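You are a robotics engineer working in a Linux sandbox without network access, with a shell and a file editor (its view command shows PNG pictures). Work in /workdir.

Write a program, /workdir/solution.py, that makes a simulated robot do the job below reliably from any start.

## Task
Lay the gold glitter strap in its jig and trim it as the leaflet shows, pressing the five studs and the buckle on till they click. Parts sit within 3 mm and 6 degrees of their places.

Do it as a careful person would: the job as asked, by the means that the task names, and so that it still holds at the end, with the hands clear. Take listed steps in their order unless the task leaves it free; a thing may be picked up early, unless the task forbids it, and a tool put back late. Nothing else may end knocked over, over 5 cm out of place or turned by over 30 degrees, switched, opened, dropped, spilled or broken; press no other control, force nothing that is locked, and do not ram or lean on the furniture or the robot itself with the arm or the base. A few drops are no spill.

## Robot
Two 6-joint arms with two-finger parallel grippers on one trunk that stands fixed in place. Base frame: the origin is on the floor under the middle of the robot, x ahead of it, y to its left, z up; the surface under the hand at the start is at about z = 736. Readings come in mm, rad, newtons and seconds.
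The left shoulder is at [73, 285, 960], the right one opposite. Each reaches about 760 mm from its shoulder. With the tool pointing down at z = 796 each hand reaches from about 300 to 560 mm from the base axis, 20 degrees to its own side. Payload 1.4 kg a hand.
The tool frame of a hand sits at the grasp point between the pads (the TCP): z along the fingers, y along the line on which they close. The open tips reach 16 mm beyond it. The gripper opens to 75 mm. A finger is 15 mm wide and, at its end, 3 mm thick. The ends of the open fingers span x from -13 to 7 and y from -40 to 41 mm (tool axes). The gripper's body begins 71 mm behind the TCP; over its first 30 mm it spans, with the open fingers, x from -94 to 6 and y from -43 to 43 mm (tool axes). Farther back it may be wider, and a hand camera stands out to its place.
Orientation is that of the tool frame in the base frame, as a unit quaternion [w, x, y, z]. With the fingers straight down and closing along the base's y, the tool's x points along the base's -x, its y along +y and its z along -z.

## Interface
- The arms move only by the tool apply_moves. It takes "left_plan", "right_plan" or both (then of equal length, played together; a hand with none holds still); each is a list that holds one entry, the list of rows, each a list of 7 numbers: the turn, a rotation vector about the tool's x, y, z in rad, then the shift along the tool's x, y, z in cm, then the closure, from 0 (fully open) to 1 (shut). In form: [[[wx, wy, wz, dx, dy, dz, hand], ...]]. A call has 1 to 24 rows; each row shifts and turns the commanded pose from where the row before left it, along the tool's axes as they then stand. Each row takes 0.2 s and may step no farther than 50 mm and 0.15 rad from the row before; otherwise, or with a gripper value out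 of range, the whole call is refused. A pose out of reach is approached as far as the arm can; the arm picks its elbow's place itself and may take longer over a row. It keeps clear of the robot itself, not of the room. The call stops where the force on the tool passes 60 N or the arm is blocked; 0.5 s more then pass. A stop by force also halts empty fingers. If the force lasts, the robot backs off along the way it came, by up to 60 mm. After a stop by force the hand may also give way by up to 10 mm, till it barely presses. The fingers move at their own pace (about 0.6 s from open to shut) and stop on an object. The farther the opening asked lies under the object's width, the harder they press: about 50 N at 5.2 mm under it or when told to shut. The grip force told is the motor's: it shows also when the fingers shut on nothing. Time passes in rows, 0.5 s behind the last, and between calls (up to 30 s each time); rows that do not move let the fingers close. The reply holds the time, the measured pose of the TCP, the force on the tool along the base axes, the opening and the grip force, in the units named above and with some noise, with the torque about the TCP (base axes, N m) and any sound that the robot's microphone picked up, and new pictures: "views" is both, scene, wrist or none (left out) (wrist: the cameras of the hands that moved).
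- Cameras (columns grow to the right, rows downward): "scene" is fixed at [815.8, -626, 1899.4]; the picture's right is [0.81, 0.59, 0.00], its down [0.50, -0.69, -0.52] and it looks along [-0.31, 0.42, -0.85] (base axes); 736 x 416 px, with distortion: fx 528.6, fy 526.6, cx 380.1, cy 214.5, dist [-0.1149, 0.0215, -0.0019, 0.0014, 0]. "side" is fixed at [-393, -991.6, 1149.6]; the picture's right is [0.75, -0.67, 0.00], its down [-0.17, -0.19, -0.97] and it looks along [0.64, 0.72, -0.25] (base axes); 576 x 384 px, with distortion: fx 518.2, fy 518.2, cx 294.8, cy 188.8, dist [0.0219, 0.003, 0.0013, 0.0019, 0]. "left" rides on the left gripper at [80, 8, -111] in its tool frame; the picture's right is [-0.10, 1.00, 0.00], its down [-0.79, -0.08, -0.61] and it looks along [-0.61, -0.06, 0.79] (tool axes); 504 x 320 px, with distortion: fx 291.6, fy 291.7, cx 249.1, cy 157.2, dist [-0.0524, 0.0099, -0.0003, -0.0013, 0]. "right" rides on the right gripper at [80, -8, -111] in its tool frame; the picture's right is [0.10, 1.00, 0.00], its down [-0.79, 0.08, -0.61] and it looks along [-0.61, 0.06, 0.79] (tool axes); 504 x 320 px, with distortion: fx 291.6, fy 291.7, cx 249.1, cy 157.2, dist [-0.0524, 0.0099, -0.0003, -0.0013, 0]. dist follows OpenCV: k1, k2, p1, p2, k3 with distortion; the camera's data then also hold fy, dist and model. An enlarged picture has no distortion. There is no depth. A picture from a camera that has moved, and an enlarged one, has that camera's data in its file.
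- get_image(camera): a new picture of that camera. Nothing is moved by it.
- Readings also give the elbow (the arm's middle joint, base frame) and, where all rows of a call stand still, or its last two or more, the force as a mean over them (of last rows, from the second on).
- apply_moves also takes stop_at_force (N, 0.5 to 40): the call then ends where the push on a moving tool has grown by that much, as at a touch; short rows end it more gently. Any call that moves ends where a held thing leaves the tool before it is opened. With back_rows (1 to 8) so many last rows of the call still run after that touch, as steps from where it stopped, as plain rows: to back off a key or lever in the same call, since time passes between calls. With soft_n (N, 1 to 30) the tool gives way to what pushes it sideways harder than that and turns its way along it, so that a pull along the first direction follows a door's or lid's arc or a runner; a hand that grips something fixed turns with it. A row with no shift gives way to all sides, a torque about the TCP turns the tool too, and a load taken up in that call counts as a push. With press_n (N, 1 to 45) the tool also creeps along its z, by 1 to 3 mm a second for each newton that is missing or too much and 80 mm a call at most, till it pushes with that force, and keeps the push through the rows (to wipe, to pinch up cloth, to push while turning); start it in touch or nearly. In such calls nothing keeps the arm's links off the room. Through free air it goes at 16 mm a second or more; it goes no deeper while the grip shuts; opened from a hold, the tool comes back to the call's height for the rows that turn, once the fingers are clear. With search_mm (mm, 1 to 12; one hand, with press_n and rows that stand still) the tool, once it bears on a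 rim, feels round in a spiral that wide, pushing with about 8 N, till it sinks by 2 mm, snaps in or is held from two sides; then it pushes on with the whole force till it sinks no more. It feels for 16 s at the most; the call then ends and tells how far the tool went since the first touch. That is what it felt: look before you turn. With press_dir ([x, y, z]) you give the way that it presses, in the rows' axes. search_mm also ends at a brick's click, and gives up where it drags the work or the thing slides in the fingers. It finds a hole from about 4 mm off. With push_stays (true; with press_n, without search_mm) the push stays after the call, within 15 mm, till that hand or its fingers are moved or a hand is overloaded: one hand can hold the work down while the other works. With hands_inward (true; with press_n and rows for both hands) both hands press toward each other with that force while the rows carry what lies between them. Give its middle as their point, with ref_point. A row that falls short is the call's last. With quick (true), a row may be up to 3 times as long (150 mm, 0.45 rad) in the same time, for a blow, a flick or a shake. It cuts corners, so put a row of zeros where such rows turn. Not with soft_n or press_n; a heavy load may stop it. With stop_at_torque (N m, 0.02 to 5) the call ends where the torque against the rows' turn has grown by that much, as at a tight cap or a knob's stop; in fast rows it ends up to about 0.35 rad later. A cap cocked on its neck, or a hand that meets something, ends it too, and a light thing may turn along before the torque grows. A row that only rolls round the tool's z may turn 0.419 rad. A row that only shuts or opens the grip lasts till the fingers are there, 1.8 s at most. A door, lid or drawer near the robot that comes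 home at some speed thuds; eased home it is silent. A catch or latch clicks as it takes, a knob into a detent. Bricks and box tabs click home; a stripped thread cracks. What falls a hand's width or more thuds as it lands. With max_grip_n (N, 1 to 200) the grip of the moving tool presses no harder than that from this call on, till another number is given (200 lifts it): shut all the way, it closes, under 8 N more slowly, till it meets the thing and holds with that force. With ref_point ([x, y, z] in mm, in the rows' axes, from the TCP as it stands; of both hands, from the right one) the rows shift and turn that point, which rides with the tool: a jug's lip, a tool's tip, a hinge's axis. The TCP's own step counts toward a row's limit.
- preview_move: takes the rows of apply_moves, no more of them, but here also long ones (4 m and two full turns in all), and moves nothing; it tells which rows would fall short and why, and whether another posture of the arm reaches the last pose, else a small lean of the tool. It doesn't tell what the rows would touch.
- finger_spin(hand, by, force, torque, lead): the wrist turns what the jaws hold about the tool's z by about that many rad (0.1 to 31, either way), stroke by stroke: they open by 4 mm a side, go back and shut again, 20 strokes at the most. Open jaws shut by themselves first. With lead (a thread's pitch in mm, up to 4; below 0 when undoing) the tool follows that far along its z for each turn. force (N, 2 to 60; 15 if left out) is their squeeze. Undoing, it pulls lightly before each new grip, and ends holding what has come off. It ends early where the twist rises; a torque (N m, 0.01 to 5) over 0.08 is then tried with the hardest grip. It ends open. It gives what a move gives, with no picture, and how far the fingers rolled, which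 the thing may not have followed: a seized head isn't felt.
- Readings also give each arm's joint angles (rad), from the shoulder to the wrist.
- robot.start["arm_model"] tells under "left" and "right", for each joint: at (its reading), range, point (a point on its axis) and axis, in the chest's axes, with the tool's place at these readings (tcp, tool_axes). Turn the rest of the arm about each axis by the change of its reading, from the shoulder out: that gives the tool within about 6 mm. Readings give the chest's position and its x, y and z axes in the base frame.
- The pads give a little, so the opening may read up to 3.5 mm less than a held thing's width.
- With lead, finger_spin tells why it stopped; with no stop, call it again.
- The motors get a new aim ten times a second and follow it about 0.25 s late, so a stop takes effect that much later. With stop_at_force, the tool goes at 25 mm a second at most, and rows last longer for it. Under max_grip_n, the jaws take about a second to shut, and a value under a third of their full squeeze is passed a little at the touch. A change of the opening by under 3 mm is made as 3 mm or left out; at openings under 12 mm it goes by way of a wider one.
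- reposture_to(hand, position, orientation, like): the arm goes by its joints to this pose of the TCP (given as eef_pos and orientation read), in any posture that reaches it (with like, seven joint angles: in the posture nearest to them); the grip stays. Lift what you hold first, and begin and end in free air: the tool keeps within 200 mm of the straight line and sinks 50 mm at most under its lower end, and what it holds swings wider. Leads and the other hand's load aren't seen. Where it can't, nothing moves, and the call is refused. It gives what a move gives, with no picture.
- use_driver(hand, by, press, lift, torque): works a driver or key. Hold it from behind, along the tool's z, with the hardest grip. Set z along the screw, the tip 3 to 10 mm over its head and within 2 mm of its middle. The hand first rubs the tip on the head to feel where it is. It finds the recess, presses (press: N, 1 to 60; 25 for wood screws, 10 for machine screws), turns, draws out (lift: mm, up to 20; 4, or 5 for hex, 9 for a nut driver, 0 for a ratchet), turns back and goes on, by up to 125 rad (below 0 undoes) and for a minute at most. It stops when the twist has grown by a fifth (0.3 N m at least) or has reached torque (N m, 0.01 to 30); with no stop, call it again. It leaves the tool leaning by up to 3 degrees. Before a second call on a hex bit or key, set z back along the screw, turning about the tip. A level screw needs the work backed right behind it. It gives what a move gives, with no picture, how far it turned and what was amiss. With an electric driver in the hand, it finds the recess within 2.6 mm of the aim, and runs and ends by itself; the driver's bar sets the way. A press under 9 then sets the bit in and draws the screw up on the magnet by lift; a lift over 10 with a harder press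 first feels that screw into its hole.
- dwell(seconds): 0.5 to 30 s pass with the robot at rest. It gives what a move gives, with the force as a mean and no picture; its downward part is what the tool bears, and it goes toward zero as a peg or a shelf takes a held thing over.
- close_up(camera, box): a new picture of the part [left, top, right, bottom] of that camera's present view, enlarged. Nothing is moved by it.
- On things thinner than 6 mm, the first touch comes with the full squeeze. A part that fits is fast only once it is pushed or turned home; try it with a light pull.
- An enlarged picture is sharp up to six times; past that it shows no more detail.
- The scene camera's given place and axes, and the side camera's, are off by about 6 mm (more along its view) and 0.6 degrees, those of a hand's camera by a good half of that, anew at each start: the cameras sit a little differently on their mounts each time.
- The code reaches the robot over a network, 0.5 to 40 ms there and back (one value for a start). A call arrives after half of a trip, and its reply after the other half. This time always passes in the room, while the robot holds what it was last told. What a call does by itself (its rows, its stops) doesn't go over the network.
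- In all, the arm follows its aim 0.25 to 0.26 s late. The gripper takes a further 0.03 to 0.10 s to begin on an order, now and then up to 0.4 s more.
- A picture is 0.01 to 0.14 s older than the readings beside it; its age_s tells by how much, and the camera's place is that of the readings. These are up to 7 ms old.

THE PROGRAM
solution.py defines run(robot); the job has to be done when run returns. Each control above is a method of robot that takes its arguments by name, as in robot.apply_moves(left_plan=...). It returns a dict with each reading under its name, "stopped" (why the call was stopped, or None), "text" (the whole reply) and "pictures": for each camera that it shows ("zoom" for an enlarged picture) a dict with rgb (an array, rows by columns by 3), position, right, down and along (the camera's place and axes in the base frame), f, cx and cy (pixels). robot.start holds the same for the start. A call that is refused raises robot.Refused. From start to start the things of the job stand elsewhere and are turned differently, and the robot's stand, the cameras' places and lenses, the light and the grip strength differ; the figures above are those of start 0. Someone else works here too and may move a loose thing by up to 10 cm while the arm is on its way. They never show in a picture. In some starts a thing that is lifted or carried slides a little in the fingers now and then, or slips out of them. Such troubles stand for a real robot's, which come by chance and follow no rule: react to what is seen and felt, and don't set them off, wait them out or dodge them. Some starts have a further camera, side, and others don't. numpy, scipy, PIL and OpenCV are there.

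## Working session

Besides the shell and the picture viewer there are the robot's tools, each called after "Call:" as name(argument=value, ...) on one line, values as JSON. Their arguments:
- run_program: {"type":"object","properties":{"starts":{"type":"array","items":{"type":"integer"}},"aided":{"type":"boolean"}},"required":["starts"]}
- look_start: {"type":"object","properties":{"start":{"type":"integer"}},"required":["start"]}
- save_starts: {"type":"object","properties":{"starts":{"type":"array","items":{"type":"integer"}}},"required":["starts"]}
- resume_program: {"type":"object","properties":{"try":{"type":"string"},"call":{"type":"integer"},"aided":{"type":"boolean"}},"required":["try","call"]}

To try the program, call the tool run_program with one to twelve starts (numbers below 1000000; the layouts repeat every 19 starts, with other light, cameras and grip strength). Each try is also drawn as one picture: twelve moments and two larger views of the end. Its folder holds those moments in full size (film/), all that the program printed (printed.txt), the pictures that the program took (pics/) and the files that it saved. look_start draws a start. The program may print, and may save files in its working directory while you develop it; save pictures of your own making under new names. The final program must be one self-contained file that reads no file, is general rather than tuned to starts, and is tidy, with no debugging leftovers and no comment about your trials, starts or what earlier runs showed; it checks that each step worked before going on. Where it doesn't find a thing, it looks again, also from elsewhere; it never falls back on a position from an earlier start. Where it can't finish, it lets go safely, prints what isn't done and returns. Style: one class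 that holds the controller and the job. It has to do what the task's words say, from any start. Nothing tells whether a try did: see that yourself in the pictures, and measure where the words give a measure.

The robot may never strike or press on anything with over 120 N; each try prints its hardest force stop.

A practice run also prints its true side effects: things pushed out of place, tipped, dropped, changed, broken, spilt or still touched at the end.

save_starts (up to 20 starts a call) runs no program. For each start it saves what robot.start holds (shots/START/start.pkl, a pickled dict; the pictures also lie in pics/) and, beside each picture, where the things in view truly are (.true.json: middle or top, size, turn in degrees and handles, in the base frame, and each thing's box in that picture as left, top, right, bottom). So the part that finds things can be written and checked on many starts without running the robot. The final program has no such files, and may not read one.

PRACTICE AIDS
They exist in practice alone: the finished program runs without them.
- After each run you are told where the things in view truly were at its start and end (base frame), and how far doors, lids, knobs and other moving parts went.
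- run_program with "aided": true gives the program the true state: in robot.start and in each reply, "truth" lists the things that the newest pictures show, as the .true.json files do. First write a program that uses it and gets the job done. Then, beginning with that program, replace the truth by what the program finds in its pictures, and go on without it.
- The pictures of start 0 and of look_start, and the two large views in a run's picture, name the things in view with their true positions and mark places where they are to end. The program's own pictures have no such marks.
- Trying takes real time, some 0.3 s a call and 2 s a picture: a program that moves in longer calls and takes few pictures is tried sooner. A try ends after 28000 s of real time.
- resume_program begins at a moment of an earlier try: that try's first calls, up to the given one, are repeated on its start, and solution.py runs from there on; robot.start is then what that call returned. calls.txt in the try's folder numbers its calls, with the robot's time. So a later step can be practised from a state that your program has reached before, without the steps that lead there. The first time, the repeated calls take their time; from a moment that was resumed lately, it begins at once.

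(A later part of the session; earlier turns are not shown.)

```bash
cd /workdir && cat src/a_head.py src/e_arm.py src/f_kinds.py
```

```text
"""Lay the glitter strap in its jig and trim it as the leaflet shows.

Lengths are in mm, angles in rad, forces in N. A pose is a 4 x 4 matrix.
"""
import re
from contextlib import suppress
from itertools import product
from types import SimpleNamespace as Record

import cv2
import numpy as np
from numpy.linalg import inv, norm
from scipy import ndimage
from scipy.optimize import least_squares
from scipy.spatial import ConvexHull
from scipy.spatial.transform import Rotation

DEG = np.pi / 180
UP = np.array([0.0, 0.0, 1.0])
LEVER = np.array([1, 1, 1, 100, 100, 100])       # makes a twist's turn count like a shift
GOOD_FIT = 0.22                                  # share of a shape's outline that has to lie on edges
PLAN_PIXEL = 0.7                                 # size of a pixel in a plan of the table
GOLD = [(-0.9, 2), (0, 0.5), (0.15, 3)]          # lightness, redness and yellowness of a stud's side

# The work at its nominal size; one measured factor scales all of it.
BED = 22.0                                       # top of the jig's bed
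STRAP_TOP, SHORT_TOP, TALL_TOP = 4.0, 11.0, 27.5  # top of the strap, its short posts, its tall post
POSTS = np.array([(14, 0), (-26, 0), (54, 0), (-50, 0), (78, 0), (-88, -11), (-88, 11)], float)

# The robot. Joints: swing, shoulder, elbow, wrist pitch, wrist sway, roll.
JOINT_LOW = np.array([-1.8, -1.53, 0.28, -1.53, -1.53, -2.05])
JOINT_HIGH = np.array([1.8, 2.05, 3.04, 1.53, 1.53, 2.05])
JOINT_SPARE = np.array([0.2, 0.25, 0.22, 0.05, 0.53, 0.07])  # what a planned pose leaves of the range
JOINT_EASE = np.array([0.1, 0.1, 0.5, 0.15, 0.6, 0.2])  # with less than this left besides, a joint works worse
JOINT_STIFFNESS = np.array([80e3, 80e3, 80e3, 10e3, 10e3, 10e3])  # N mm per rad
UPPER_ARM, FOREARM, FOREARM_RISE = 264.0, np.hypot(245, 60), np.arctan2(60, 245)
WRIST_DROP, WRIST_IN_TOOL = 74.0, np.array([-44.0, 0.0, -166.3])
FINGERS_DOWN = np.diag([-1.0, 1.0, -1.0])
FINGER_FRONT = 7.0
OPEN = 75.0
BETWEEN_TIPS = np.array([0.0, 0.0, 10.0])
TUCKED = np.array([(0, 0.3, 1.6, 1.0, 0, 0), (0, -0.15, 2.1, 1.2, 0, 0)])  # the arm drawn up, and drawn in
LIFT_LEAD = np.array([0, -0.017, -0.009, 0.007, 0, 0])  # what the joints' friction takes from a lift
BODY = [((-100, 190), (-455, 455), (790, 895)), ((0, 125), (255, 345), (885, 1030)),
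        ((0, 125), (-345, -255), (885, 1030))]   # the robot's plate and the feet of its arms
LIFT = 45.0                                      # height from which the hand comes down on a thing
TABLE = 739.0                                    # rough height of the table, till it is measured
TABLE_TOP = (-460, -220), (420, 300)             # the part of it that is searched, in the jig's frame
FINGER = ((16, -8, 2.8), (-5, -23, 6.5), (-58, -94, 31), (-72, -94, 31))  # z, back, thickness


# ---------------------------------------------------------------- poses

def pose(place=(0, 0, 0), turn=(0, 0, 0)):
    """The pose with this place and rotation vector."""
    out = np.eye(4)
    out[:3, :3] = cv2.Rodrigues(np.array(turn, float))[0]
    out[:3, 3] = place
    return out


def apply(frame, points):
    return np.asarray(points, float) @ frame[:3, :3].T + frame[:3, 3]


def nudged(frame, twist):
    """The pose shifted by twist[:3] and turned about its own place by twist[3:]."""
    out = pose(frame[:3, 3] + twist[:3], twist[3:6])
    out[:3, :3] = out[:3, :3] @ frame[:3, :3]
    return out


def twist_between(first, second):
    """The twist that nudges the first pose into the second."""
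    turn = Rotation.from_matrix(second[:3, :3] @ first[:3, :3].T).as_rotvec()
    return np.r_[second[:3, 3] - first[:3, 3], turn]


def apart(first, second):
    """How far two poses lie apart, with a degree counting as about a millimetre."""
    return norm(twist_between(first, second) * (1, 1, 1, 60, 60, 60))


def raised(frame, height):
    return pose(height * UP) @ frame


def heading(frame):
    return np.arctan2(frame[1, 0], frame[0, 0])


def lean(frame):
    return np.arccos(np.clip(frame[..., 2, 2], -1, 1))


def unit(vectors):
    return vectors / np.maximum(norm(vectors, axis=-1, keepdims=True), 1e-12)


# ---------------------------------------------------------------- the arms

def tool_at(side, joints):
    """The tool's pose for one set of joint angles or many."""
    swing, shoulder, elbow, pitch, sway, roll = joints.T
    slope, dip = shoulder + elbow - FOREARM_RISE, shoulder + elbow + pitch - np.pi
    out = 20 + UPPER_ARM * np.sin(shoulder) + FOREARM * np.sin(slope) - WRIST_DROP * np.sin(dip)
    up = UPPER_ARM * np.cos(shoulder) + FOREARM * np.cos(slope) - WRIST_DROP * np.cos(dip)
    wrist = np.stack([60 + out * np.cos(swing), side * 300 + out * np.sin(swing), 960 + up], -1)
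    turn = Rotation.from_rotvec(swing[..., None] * UP) * Rotation.from_euler("YXZ", np.stack([dip, sway, roll], -1))
    tools = np.tile(np.eye(4), (*swing.shape, 1, 1))
    tools[..., :3, :3] = turn.as_matrix() @ FINGERS_DOWN
    tools[..., :3, 3] = wrist - tools[..., :3, :3] @ WRIST_IN_TOOL
    return tools


def joints_at(side, tools):
    """The joint angles for one tool pose or many; out of reach, the elbow is straight."""
    wrist = tools[..., :3, :3] @ WRIST_IN_TOOL + tools[..., :3, 3] - (60, side * 300, 960)
    swing = np.arctan2(wrist[..., 1], wrist[..., 0])
    turn = Rotation.from_rotvec(-swing[..., None] * UP) * Rotation.from_matrix(tools[..., :3, :3] @ FINGERS_DOWN)
    dip, sway, roll = turn.as_euler("YXZ").T
    out = np.hypot(wrist[..., 0], wrist[..., 1]) - 20 + WRIST_DROP * np.sin(dip)
    up = wrist[..., 2] + WRIST_DROP * np.cos(dip)
    bend = np.arccos(np.clip((out ** 2 + up ** 2 - UPPER_ARM ** 2 - FOREARM ** 2) / (2 * UPPER_ARM * FOREARM), -1, 1))
    shoulder = np.arctan2(out, up) - np.arctan2(FOREARM * np.sin(bend), UPPER_ARM + FOREARM * np.cos(bend))
    elbow = bend + FOREARM_RISE
    return np.stack([swing, shoulder, elbow, dip + np.pi - shoulder - elbow, sway, roll], -1)


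def effort(side, joints, aim):
    """How far an aim lies ahead of the joints, as a share of what the robot allows."""
    ahead = norm((tool_at(side, aim) - tool_at(side, joints))[..., :3, 3], axis=-1)
    return np.maximum(ahead / 192, np.abs(aim - joints).max(-1) / 0.47)


def hand_pose(place, yaw, tilt=0.0):
    """Fingers down and closing across the heading yaw, their tips swung out along it by tilt."""
    out = pose(place, yaw * UP) @ pose(turn=(0, -tilt, 0))
    out[:3, :3] = out[:3, :3] @ FINGERS_DOWN
    return out


def park_pose(side, eye):
    """Where a hand waits: out to its side or high up, wherever its arm hides less of the table from the eye."""
    rays = unit(np.array(list(product(range(260, 630, 30), range(-420, 370, 30), [TABLE]))) - eye)

    def shadow(tool):
        swing, shoulder = joints_at(side, tool)[:2]
        upper_arm = pose((60, side * 300, 960), swing * UP) @ pose((20, 0, 0), (0, shoulder, 0))
        corners = [*apply(upper_arm, [0 * UP, UPPER_ARM * UP]), *apply(tool, [WRIST_IN_TOOL - WRIST_DROP * UP, UP])]
        centres = np.vstack(list(map(np.linspace, corners, corners[1:])))
        return (norm(np.cross(rays[:, None], centres - eye), axis=2) < 65).any(1).sum()

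    return min(hand_pose((200, side * 540, 980), side), tool_at(side, np.array([0, -0.2, 0.65, 1.1, 0, 0])), key=shadow)


# ---------------------------------------------------------------- the kinds of parts

def make_kind(shape, radius, symmetry, widths, tint, skin, grip_at=(0, 0, 2.3)):
    """A kind of part. widths: its width between the jaws for each yaw of the hand, in degrees."""
    return Record(shape=shape, radius=radius, symmetry=symmetry, widths=widths, tint=tint,
                  skin=skin, grip_at=np.array(grip_at, float), round=symmetry > 6, height=shape.points[:, 2].max())


def make_parts():
    """The parts in the leaflet's order, with their seats and how far they slide down into them."""
    def ring(radius, tint):
        return make_kind(ring_shape(radius), radius, 6, {0: 1.84 * radius}, tint, circle(0.6 * radius, 8))

    def stud(head, tint):
        return make_kind(stud_shape(head), 7.5, 36, {0: 15}, tint, circle(4.5, 11.5))

    jewel = [(7, 8), (6.47, 10.45), (3.94, 13)]
    bead = [(7.2 * np.cos(angle), 8 + 5 * np.sin(angle)) for angle in np.linspace(0, 1.4, 6)]
    strap = make_kind(strap_shape(), 115, 1, dict.fromkeys(range(0, 360, 10), 5),
                      [(-0.8, 0.7), (0.02, 0.4), (0.05, 2)], None, (*POSTS[0], 10))
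    white = ring(23, [(-0.2, 2), (-0.06, 0.2), (-0.32, -0.02)])
    pink = ring(16, [(-0.55, 2), (0.17, 0.75), (-0.55, -0.08)])
    yellow = stud(bead, [(-0.7, 2), (-0.02, 0.42), (0.3, 3)])
    teal = stud(jewel, [(-0.9, 0.4), (-3, -0.25), (-0.4, 0.15)])
    red = stud(jewel, [(-1.2, -0.05), (0.47, 3), (-0.75, 0.12)])
    buckle = make_kind(buckle_shape(), 26, 2, {0: 46, 90: 34}, [(-0.6, 2), (-0.06, 0.22), (-0.32, -0.02)],
                       np.array(list(product((-14.5, 14.5), range(-15, 16, 5), [8]))))
    steps = [("strap", strap, (0.3, -0.3, BED + 1.2), 0, 4.3, 100),
             ("large white ring", white, (*POSTS[0], STRAP_TOP), 0, 23, 0),
             ("small pink ring", pink, (*POSTS[0], STRAP_TOP + 8), 30, 15, 0),
             ("yellow stud", yellow, (*POSTS[0], STRAP_TOP + 16), 0, 7.4, 0),
             ("first teal stud", teal, (*POSTS[1], STRAP_TOP), 0, 7, 0),
             ("second teal stud", teal, (*POSTS[2], STRAP_TOP), 0, 7, 0),
             ("first red stud", red, (*POSTS[3], STRAP_TOP), 0, 7, 0),
             ("second red stud", red, (*POSTS[4], STRAP_TOP), 0, 7, 0),
             ("buckle", buckle, (*POSTS[5:].mean(0), STRAP_TOP), 0, 7, 11)]
    return [Record(step=step, name=name, kind=kind, place=np.array(place, float), yaw=yaw * DEG, slide=slide,
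                   span=span, clicks=step > 2, frame=np.eye(4), known=None, halt=None, halts=0, turns=0, troubles=0,
                   lost=True, sought=False, measured=False, seated=False, clicked=False, checked=False)
            for step, (name, kind, place, yaw, slide, span) in enumerate(steps)]


def grips_on(kind, scale, frame):
    """The ways to hold a part: the tool's poses in the part's frame, one for each turn that looks alike."""
    origin, toppled = pose(scale * kind.grip_at), is_toppled(kind, frame)
    ways = product(kind.widths.items(), (0, -10, -20, -30, 10, 20, 30, 40, 47), (0, -4, 4) if kind.round else (0,))
    if toppled:  # where there is room, the hand leans over the stud's head, to swing that up
        origin = inv(slanted(kind, scale, lean(frame))) @ origin
        ways = [((180 * (tilt > 0), kind.widths[0]), tilt, 0) for tilt in (0, -20, -28, -35, 8, 25, 32, 40)]
    tools, widths, costs = [], [], []
    for (yaw, width), tilt, shift in ways:
        on_pad = np.array([-0.5 + 0.12 * tilt + shift, 0, 16])
        lowest = np.array([FINGER_FRONT if tilt > 0 else FINGER[0][1], 0, 16])
        tool = hand_pose((0, 0, 0), 0, tilt * DEG)
        tool[:3, 3] = -apply(tool, on_pad)[0], 0, -apply(tool, lowest)[2]
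        tools.append(like_turns(kind) @ origin @ pose(turn=yaw * DEG * UP) @ tool)
        widths.append(scale * width)
        may_tip = (kind.symmetry == 1) * np.cos(yaw * DEG) ** 2
        costs.append(abs(shift) / 4 + 1.5 * may_tip + 10 * (toppled and abs(tilt) < 15))
    return Record(tools=np.array(tools), widths=np.array(widths), costs=np.array(costs))


def like_turns(kind):
    return np.array(level_poses([(0, 0, 0)], np.arange(kind.symmetry) * 360 / kind.symmetry))
```

```bash
cd /workdir && wc -l src/* && sed -n 1,420p src/g_job.py
```

```text
   99 src/a_head.py
  174 src/b_shapes.py
  173 src/c_vision.py
  146 src/d_find.py
   57 src/e_arm.py
   66 src/f_kinds.py
  460 src/g_job.py
  437 src/h_job.py
 1612 total
# ---------------------------------------------------------------- the controller and the job

class StrapTrimmer:
    """Calibrates each arm on the jig, then fetches and sets the parts by sight and feel.

    Once the jig is found, all poses are in its frame. A step that fails raises RuntimeError.
    """

    def __init__(self, robot):
        self.robot, self.reading = robot, robot.start
        self.scale = 1.0
        self.parts = make_parts()
        self.strap = self.parts[0]
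        self.jig = Record(kind=Record(shape=jig_shape()), frame=np.eye(4), known=np.eye(4), lost=False, seated=False)
        self.leaflet, self.rest, self.ruled_out, self.scanned, self.ill_poses = [], [], [], [], []
        self.scene_base = pose(-TABLE * UP)
        self.arms = [self.make_arm("left", 1), self.make_arm("right", -1)]

    def make_arm(self, name, side):
        model = self.robot.start["arm_model"][name]
        tool = pose(model["tcp"] + 960 * UP, Rotation.from_matrix(np.transpose(model["tool_axes"])).as_rotvec())
        mount = inv(tool) @ camera_of(self.robot.start["pictures"][name])
        home = park_pose(side, np.array(self.robot.start["pictures"]["scene"]["position"]))
        return Record(name=name, side=side, aim=joints_at(side, tool), gap=OPEN, told_mount=mount, mount=mount,
                      base=self.scene_base, offsets=np.zeros(6), tips=None, sightings=[], home=home, parked=False,
                      load=None, gripped=None, held=None, troubles=0)

    # ------------------------------------------------------------ where the hands are

    def joints(self, arm):
        w, x, y, z = self.reading[arm.name + "_orientation"]
        return joints_at(arm.side, pose(self.reading[arm.name + "_eef_pos"],
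                                        Rotation.from_quat((x, y, z, w)).as_rotvec()))

    def hand(self, arm, joints=None):
        """The true pose of the tool, now or at these readings of the joints."""
        return arm.base @ tool_at(arm.side, (self.joints(arm) if joints is None else joints) + arm.offsets)

    def solve(self, arm, tools):
        return joints_at(arm.side, inv(arm.base) @ tools) - arm.offsets

    def effects(self, arm, frame):
        """How a frame that rides on the tool shifts and turns with each joint."""
        turned = self.hand(arm, self.joints(arm) + 1e-4 * np.eye(6)) @ frame
        return np.array([twist_between(self.hand(arm) @ frame, moved) for moved in turned]) * 1e4

    def gap(self, arm):
        return self.reading[arm.name + "_finger_gap"]

    def force(self, arm):
        return self.reading[arm.name + "_ft_force"][2]

    # ------------------------------------------------------------ keeping clear

    def clouds(self, thing, frame=None):
        if frame is None:
            frame = self.seat(thing) if thing.seated and thing is not self.strap else thing.frame
        return [] if thing.lost else [apply(frame, self.scale * cloud) for cloud in thing.kind.shape.clouds]

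    def obstacles(self, but=None):
        clouds = [apply(self.scene_base, block(*sides)) for sides in BODY] + self.clouds(self.jig) + self.rest
        if self.leaflet:
            clouds.append((np.vstack(self.leaflet)[:, None] + block(*[(-8, 8)] * 3)[:8]).reshape(-1, 3))
        others = [part for part in self.parts if part is not but and not (part.seated and but is self.strap)]
        return clouds + [cloud for part in others for cloud in self.clouds(part)]

    def room(self, tools, balls, obstacles, enough):
        centres = balls[0] @ tools[:, :3, :3].transpose(0, 2, 1) + tools[:, None, :3, 3]
        return clearance(obstacles, centres, balls[1], enough)

    def stretch(self, arm, tools):
        """How near the arm comes to its limits at each pose: 0 if far, infinite if beyond."""
        joints = self.solve(arm, tools)
        left = np.minimum(joints - JOINT_LOW, JOINT_HIGH - joints) - JOINT_SPARE
        return np.where(left.min(-1) < 0, np.inf, 3 * (np.maximum(0, 1 - left / JOINT_EASE) ** 2).sum(-1))

    def strain(self, arm, tools, gap=None, but=None):
        """How ill the hand would come down to each of these poses; with a gap, counting what is in its way."""
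        cost = ((np.arccos(np.clip(-tools[:, 2, 2], -1, 1)) - 0.25 * tools[:, 2, 0]) / 0.45) ** 2
        cost += np.maximum(self.stretch(arm, tools), self.stretch(arm, raised(tools, LIFT)))
        for ill in self.ill_poses:
            cost += 1.5 * np.exp(-(((tools - ill) / (0.7, 0.7, 0.7, 70)) ** 2).sum((1, 2)))
        able = np.isfinite(cost)
        if gap is not None and able.any():
            balls = hand_balls(gap)
            tips = apply(tools[able][0], balls[0])[:, 2].min()
            obstacles = [cloud for cloud in self.obstacles(but) if cloud[:, 2].max() > tips - 0.5]
            room = np.min([self.room(raised(tools[able], lift), balls, obstacles, 5) for lift in (0, 8, 25)], 0)
            cost[able] += ((5 - room) / 3) ** 2 + np.minimum(room + 1, 0) ** 2
        at_jig = able & (np.abs(tools[:, :2, 3]) < (130, 30)).all(1)
        cost[at_jig] += 0.3 * tools[at_jig, 0, 0] ** 2  # looking along the jig, the camera sees less of it
        if but and but.clicks and at_jig.any():
            joints = self.solve(arm, tools[at_jig])
            cost[at_jig] += 5 * np.maximum(effort(arm.side, joints, self.push(arm, joints, -52 * UP)) - 0.9, 0) ** 2
        return cost

    # ------------------------------------------------------------ moving

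    def send(self, arm, path):
        """Lead the aim of an arm's joints along a path."""
        rows = []
        for goal in np.clip(path, JOINT_LOW, JOINT_HIGH):
            change = np.abs(goal - arm.aim)
            count = int(max(change.sum() / 0.14, change[:4].sum() / 0.07)) + 1
            for joints in np.linspace(arm.aim, goal, count + 1)[1:]:
                step = twist_between(np.eye(4), inv(tool_at(arm.side, arm.aim)) @ tool_at(arm.side, joints))
                rows.append(np.r_[step[3:], step[:3] / 10, 1 - arm.gap / OPEN].round(7).tolist())
                arm.aim = joints
        for first in range(0, len(rows), 24):
            self.reading = self.listen(self.robot.apply_moves(**{arm.name + "_plan": [rows[first:first + 24]]}))
            stopped = self.reading["stopped"]
            if stopped or re.search("short by|leant on", self.reading["text"]):
                self.renew_aim(arm)
                raise RuntimeError(stopped or "the arm can't follow its path")

    def renew_aim(self, arm):
        """Set an arm's aim to where the arm is: after a stop or a short row, it is no longer known."""
        arm.aim = self.joints(arm)
        place, turn, angles = (self.reading[arm.name + key] for key in ("_eef_pos", "_orientation", "_joint angles"))
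        with suppress(self.robot.Refused):
            self.reading = self.listen(self.robot.reposture_to(hand=arm.name, position=place, orientation=turn,
                                                               like=angles))

    def listen(self, reply):
        """Note the snap of a part that goes home, and the pop of one that comes off."""
        for sound in re.findall("snap|pop", str(reply.get("heard"))):
            nearest = min((part for part in self.parts if part.clicks), key=lambda part: min(
                norm(apply(self.hand(arm), BETWEEN_TIPS)[:2] - self.seat(part)[:2, 3]) for arm in self.arms))
            nearest.clicked = sound == "snap"
        return reply

    def set_gap(self, arm, gap):
        arm.gap = min(gap, OPEN)
        self.send(arm, [arm.aim] * 3)

    def lower(self, arm, depth):
        """Lower the hand along a straight line, with the lead that its aim has now."""
        start, lead = self.hand(arm), arm.aim - self.joints(arm)
        self.send(arm, [self.solve(arm, raised(start, -step)) + lead
                        for step in np.linspace(0, depth, int(depth / 4) + 2)[1:]])

    def lift(self, arm):
        start = self.hand(arm)
        self.send(arm, [self.joints(arm)] + [self.solve(arm, raised(start, height)) + LIFT_LEAD
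                                             for height in (0, 3, 6, 9, 13, 18, 25, 35, LIFT)])

    def settle(self, arm, goal, within):
        """Correct the aim until the soft joints have brought the hand to a pose.

        Each try comes from above, so that the friction stays alike, and asks a little less.
        """
        wind_up = self.solve(arm, raised(goal, 6)) - self.solve(arm, goal)
        for attempt, slack in enumerate((0, 0, 0, 0.1, 0.2, 0.4, 0.6, 0.9, 1.2, 1.6, 2, 3, 4)):
            hand, near = self.hand(arm), within + slack
            miss = twist_between(hand, goal)
            miss[3:] *= norm(miss[3:]) > 0.01 + 0.005 * near
            if norm(miss[:2]) < near and abs(miss[2]) < near and not miss[3:].any():
                return
            if apart(hand, goal) > 70 or attempt and np.abs(arm.aim - self.joints(arm)).max() > 0.07:
                break
            change = self.solve(arm, nudged(hand, miss)) - self.joints(arm)
            if attempt > 1:  # damped, as a nearly straight arm overshoots
                effects = self.effects(arm, np.eye(4)) * LEVER
                change = np.linalg.solve(effects @ effects.T + 40 ** 2 * np.eye(6), effects @ (miss * LEVER))
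            aim = arm.aim + (0.7 if attempt else 1) * change
            self.send(arm, [aim + wind_up, aim])
        raise RuntimeError("something keeps the hand from its place")

    def travel(self, arm, goal, margin=20, within=5):
        """Go to a pose above the work, raising the hand or drawing the arm in as far as things in the way ask."""
        self.park(but=arm)
        arm.parked = False
        balls, obstacles = hand_balls(arm.gap), self.obstacles(arm.load)
        if arm.load:
            points = apply(arm.held, self.scale * arm.load.kind.shape.points[::23])
            balls = np.r_[balls[0], points], np.r_[balls[1], np.zeros(len(points))]

        def risk(corners):
            path = np.vstack(list(map(np.linspace, corners, corners[1:], (10, 50, 10))))
            room = self.room(self.hand(arm, path), balls, obstacles, margin)
            return np.exp(-5 * room / margin) @ norm(np.gradient(path, axis=0), axis=1)

        ends = np.array([self.joints(arm), self.solve(arm, goal)])
        detours = [ends + share * (tucked - ends) * (0, 1, 1, 1, 1, 0)
                   for tucked, share in product(TUCKED, (0, 0.15, 0.3, 0.5, 0.75, 1))]
        detours += [np.clip(self.solve(arm, raised(self.hand(arm, ends), rise)),
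                            JOINT_LOW + JOINT_SPARE, JOINT_HIGH - JOINT_SPARE) for rise in (30, 60)]
        self.send(arm, min((np.insert(ends, 1, detour, axis=0) for detour in detours), key=risk)[1:])
        self.settle(arm, goal, within)

    def park(self, but=None):
        for arm in self.arms:
            if arm is not but and not arm.parked:
                self.travel(arm, arm.base @ arm.home, 30, within=60)
                arm.parked = True

    def push(self, arm, joints, force, point=BETWEEN_TIPS):
        """The aim with which a point of the tool bears on something with a force, at these joint angles."""
        work = [self.hand(arm, joints + step)[..., :3, :] @ (*point, 1) @ force for step in 1e-4 * np.eye(7, 6)]
        return joints + (np.array(work[:6]) - work[6]).T * 1e4 / JOINT_STIFFNESS

    def bear_down(self, arm, force):
        """Slowly make the fingertips press on what they touch or hold with just this force."""
        self.send(arm, np.linspace(arm.aim, self.push(arm, self.joints(arm), -force * UP), 5)[1:])

    def wrist_step(self, arm, shift, yaw):
        """The turn of the wrist's joints alone that shifts the load sideways and turns it about the vertical."""
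        return np.r_[0, 0, 0, np.linalg.solve(self.effects(arm, arm.held)[3:, (0, 1, 5)].T, (*shift[:2], yaw))]

    # ------------------------------------------------------------ looking

    def zoom(self, name, camera, points):
        """A picture of a camera, enlarged so that it just holds these points."""
        lens = self.robot.start["pictures"][name]
        size = np.array(lens["rgb"].shape[1::-1])
        seen = apply(inv(camera), points)
        flat = np.clip(seen[:, :2] / np.maximum(seen[:, 2:], 1), -1.1, 1.1)
        flat *= 1 + lens["dist"][0] * (flat ** 2).sum(1, keepdims=True)
        pixels = np.clip(flat * lens["f"] + (lens["cx"], lens["cy"]), 0, size)
        half = size * np.clip((np.ptp(pixels, axis=0) / size).max(), 1 / 6, 1) / 2
        middle = np.clip((pixels.min(0) + pixels.max(0)) / 2, half, size - half)
        box = np.r_[middle - half, middle + half].round().astype(int).tolist()
        return self.listen(self.robot.close_up(camera=name, box=box))["pictures"]["zoom"]

    def snap(self, arm, place, radius):
        """A hand camera's view of what lies round a place, with the fingers masked."""
        camera = self.hand(arm) @ arm.mount
        picture = self.zoom(arm.name, camera, place + circle(radius, 0) * (1, 0.8, 1) @ camera[:3, :3].T)
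        joints = joints_at(arm.side, camera_of(picture) @ inv(arm.told_mount))
        tool = self.hand(arm, joints)
        view = make_view(picture, tool @ arm.mount)
        view.joints, view.tool = joints, tool
        fingers = finger_clouds(self.gap(arm)) + [block((-94, 6), (-75, 75), (-85, -66))]
        cover(view, [apply(tool, cloud) for cloud in fingers], 0.8 if arm.tips else 5)
        return view

    def snap_along(self, arm, frame, reach):
        """Two views that together hold the jig or the strap."""
        return [self.snap(arm, apply(frame, (self.scale * x, 0, 10)), 55 + reach) for x in (-65, 65)]

    def overview(self):
        """The scene camera's whole view, and enlarged views of its parts that may show the table."""
        size = np.array(self.robot.start["pictures"]["scene"]["rgb"].shape[1::-1])
        table = apply(self.scene_base, list(product(range(190, 760, 20), range(-560, 560, 20), [TABLE])))
        views = []
        for corner, span in [((0, 0), 1)] + [(corner, 0.35) for corner in product((0, 0.325, 0.65), repeat=2)]:
            box = np.r_[size * corner, size * corner + size * span].round().astype(int)
            if views and not ((project(views[0], table) > box[:2]) & (project(views[0], table) < box[2:])).all(1).any():
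                continue
            picture = self.robot.close_up(camera="scene", box=box.tolist())["pictures"]["zoom"]
            views.append(make_view(picture, self.scene_base @ camera_of(picture)))
        return views

    # ------------------------------------------------------------ finding the work

    def first_views(self):
        """Views to seek the jig in: those of the scene camera, then those of each hand held high over the table."""
        for arm in self.arms:
            self.send(arm, [joints_at(arm.side, arm.home)])
            arm.parked = True
        yield self.overview()
        for arm, (x, y) in product(self.arms, ((370, 220), (370, 310), (250, 310))):
            self.travel(arm, arm.base @ hand_pose((x, arm.side * y, 1000), -1.1 * arm.side), within=60)
            yield [self.snap(arm, (440, 0, 0), 900)]

    def find_jig(self):
        """Find the jig and make its frame the frame of the work; a hand's camera gives that only roughly."""
        for count, views in enumerate(self.first_views()):
            for fit in sorted(spot_jig(plan_view(views, (150, -450), (750, 500), 1.5)), key=lambda fit: -fit.quality):
                if fit.quality * fit.share ** 0.5 > 1.45 * GOOD_FIT:
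                    eye, rough = views[0].camera[:3, 3], count > 0
                    self.scale = eye[2] / (eye[2] - fit.frame[2, 3])
                    to_jig = inv(pose(eye + self.scale * (fit.frame[:3, 3] - eye), heading(fit.frame) * UP))
                    self.scene_base = self.arms[0].base = self.arms[1].base = to_jig @ self.scene_base
                    self.first = Record(base=self.scene_base, scale=self.scale, eye=apply(to_jig, eye), rough=rough)
                    return
        raise RuntimeError("the jig is nowhere to be seen")

    def survey(self, hand_views):
        """Note where the leaflet and the rest stand; the scene camera's views."""
        self.park()
        views = self.overview()
        plan = plan_view(views, (-750, -220), (750, 750), 2.5)
        self.leaflet, self.rest = spot_leaflet([plan, *hand_views]), spot_rest(plan)
        return views

    def face_leaflet(self, arm):
        """A hand camera's view of what stands behind the jig, from high up in front of the arm's foot."""
        foot, middle = np.array([60, arm.side * 300, 1000]), np.array([0, 220, 130])
        x, y, _ = apply(inv(arm.base), middle) - foot
        with suppress(RuntimeError):
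            self.travel(arm, arm.base @ pose(foot, np.arctan2(y, x) * UP) @ hand_pose((300, 0, 0), 0, 0.65), 45)
        return self.snap(arm, middle, 900)

    def spot(self, plan, kind, thorough=False):
        """The likely poses of loose parts of a kind in a plan, best first; if thorough, also toppled or on the jig."""
        plan, scale, fits = Record(**{**vars(plan), "cover": plan.cover.copy()}), self.scale, []
        cover(plan, self.leaflet[:1], 3)
        if kind is self.strap.kind:
            fits = spot_strap(plan, kind, scale)
        else:
            margin, known = (3, self.parts) if thorough else (1, [part for part in self.parts if part.seated])
            cover(plan, [cloud for part in known if part is not self.strap for cloud in self.clouds(part)], margin)
            if thorough:
                levels = scale * np.array([10, BED + STRAP_TOP])
                fits = spot_small(plan, kind, scale, levels) + spot_toppled(plan, kind, scale, kind.tint, levels)
            cover(plan, self.rest + self.clouds(self.jig) + self.clouds(self.strap), margin)
            fits += spot_toppled(plan, kind, scale, GOLD) if thorough else spot_small(plan, kind, scale)
        frames = []
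        for fit in sorted(fits, key=lambda fit: -fit.quality):
            if fit.quality > 0.18 and all(norm(fit.frame[:2, 3] - frame[:2, 3]) > kind.radius for frame in frames):
                frames.append(fit.frame)
        return frames

    def note_parts(self, views, parts, thorough=False):
        """Note where the loose ones of these parts show in the scene camera's views."""
        plan, spotted, taken = plan_view(views, *TABLE_TOP, PLAN_PIXEL), {}, list(self.ruled_out)
        for part in sorted((part for part in parts if not part.seated), key=lambda part: part.lost):
            if id(part.kind) not in spotted:
                spotted[id(part.kind)] = self.spot(plan, part.kind, thorough)
            for frame in spotted[id(part.kind)]:
                if all(kind is not part.kind or norm((frame - other)[:2, 3]) > 12 for kind, other in taken):
                    part.frame, part.lost, part.measured = frame, False, False
                    taken.append((part.kind, frame))
                    break

    def recognise(self, arm, part, frame):
        """Whether a part lies as it was spotted. A stud that only seemed toppled may be of any colour."""
        return self.sight(arm, part, frame, 10) and is_toppled(part.kind, part.frame) >= is_toppled(part.kind, frame)

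    def look_round(self, arm, part, place, thorough=False):
        """Look for a part round a place with a hand's camera; whether it is there."""
        plan = plan_view([self.snap(arm, place, 400)], place[:2] - 140, place[:2] + 140, PLAN_PIXEL)
        frames = sorted(self.spot(plan, part.kind, thorough)[:3], key=lambda frame: norm(frame[:3, 3] - place))
        part.lost = not any(self.recognise(arm, part, frame) for frame in frames)
        return not part.lost

    def confirm(self, arm, part):
        """Measure a loose part with a hand's camera, or note that it isn't anywhere near."""
        frame = part.frame
        if part is self.strap:
            found = self.sight(arm, part, frame, 25)
        else:
            found = (part.measured or is_toppled(part.kind, frame)) and self.recognise(arm, part, frame)
        if not found and not any(self.look_round(arm, part, frame[:3, 3], thorough) for thorough in (False, True)):
            self.rule_out(part, frame)

    def rule_out(self, part, frame):
        part.lost = True
        self.ruled_out.append((part.kind, frame))

    def viewpoints(self, arm, place, sways, distances):
        """The free poses from which a hand's camera sees a place."""
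        tools = np.array([hand_pose(place, yaw * DEG, tilt * DEG) @ pose(turn=(sway * DEG, 0, 0)) @ pose((40, 0, -away))
                          for yaw, tilt, sway, away in product(range(0, 360, 15), (-15, 0, 15, 30), sways, distances)])
        tools = tools[self.stretch(arm, tools) < 2]
        return tools[self.room(tools, hand_balls(OPEN), self.obstacles(), 50) > 45] if len(tools) else tools

    def scan(self, place):
        """Look for all missing parts round a place, with the camera of the hand on that side."""
        arm = self.arms[int(apply(inv(self.scene_base), place)[1] < 0)]
        tools = self.viewpoints(arm, place, (0,), (110, 180))
        if len(tools):
            arm.gap = OPEN
            self.travel(arm, tools[(self.strain(arm, tools) + self.solve(arm, tools)[:, 5] ** 2).argmin()], 45)
            for part in self.parts:
                if part.lost:
                    self.look_round(arm, part, place, thorough=True)

    def find(self, part):
        """Search for a missing part: by the scene camera, then by the hands', outward from where it seemed to be."""
        part.sought = True
        self.park()
        views = self.overview()
        self.note_parts(views, self.parts)
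        if part.lost and sum(kind is part.kind for kind, _ in self.ruled_out) < 4:
            self.note_parts(views, [part], thorough=True)
        for place in sorted(product(range(-350, 351, 140), (-130, 0, 130), [0]),
                            key=lambda place: norm(place - part.frame[:3, 3]) + 150 * self.scanned.count(place)):
            if part.lost:
                self.scanned.append(place)
                self.scan(np.array(place, float))
        if part.lost:
            self.ruled_out.clear()
            raise RuntimeError(f"the {part.name} is nowhere to be seen")

    # ------------------------------------------------------------ calibrating

    def calibrate(self, arm):
        """Learn the errors of an arm's joints and of its camera's mount from views of the jig."""
        tools = self.viewpoints(arm, (0, 0, 15), (-20, 0, 20), (110, 180))
        joints = self.solve(arm, tools) * (2, 1, 1, 1, 1, 0.5)
        novelty = 9 - np.abs(joints[:, 4:]).sum(1) - np.abs(tools[:, 2, 0]) + tools[:, 2, 3] / 200
        self.set_gap(arm, OPEN)
        for _ in range(14):
            choice = np.where(self.stretch(arm, tools) < 2.5, novelty, -1).argmax()
            novelty = np.minimum(novelty, norm(joints - joints[choice], axis=1))
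            with suppress(RuntimeError):  # any pose that the hand has got to will do
                self.travel(arm, tools[choice], 45)
            if not arm.tips:
                self.sight_fingertips(arm)
            self.sight_jig(arm)
            if len(arm.sightings) >= 8 and arm.tips:
                return
        if len(arm.sightings) < 3:
            raise RuntimeError(f"the {arm.name} hand's camera doesn't see the jig")

    def sight_fingertips(self, arm):
        views = [make_view(self.zoom(arm.name, arm.mount, [(FINGER_FRONT, side * OPEN / 2, 8)]), arm.told_mount)
                 for side in (-1, 1)]
        for view in views:
            cover(view, [block((-90, 9), (-60, 60), (-60, -5))], 0)
        shape = make_shape([[cloud] for cloud in finger_clouds(OPEN, (FINGER[0], (-25, -37, 10)))], spacing=0.3)
        guesses = [pose(depth * arm.told_mount[:3, 2]) for depth in (0, -3, 3, -6, 6, -9, 9)]
        fit = locate(views, shape, guesses, 1, 10, (5, 5, 5, 0.004, 0.004, 0.004), 0.4, 7)
        if fit.quality > 0.5:
            arm.tips = Record(seen=apply(inv(arm.told_mount) @ fit.frame, BETWEEN_TIPS))
            self.fit_arms()

    def sight_jig(self, arm):
```

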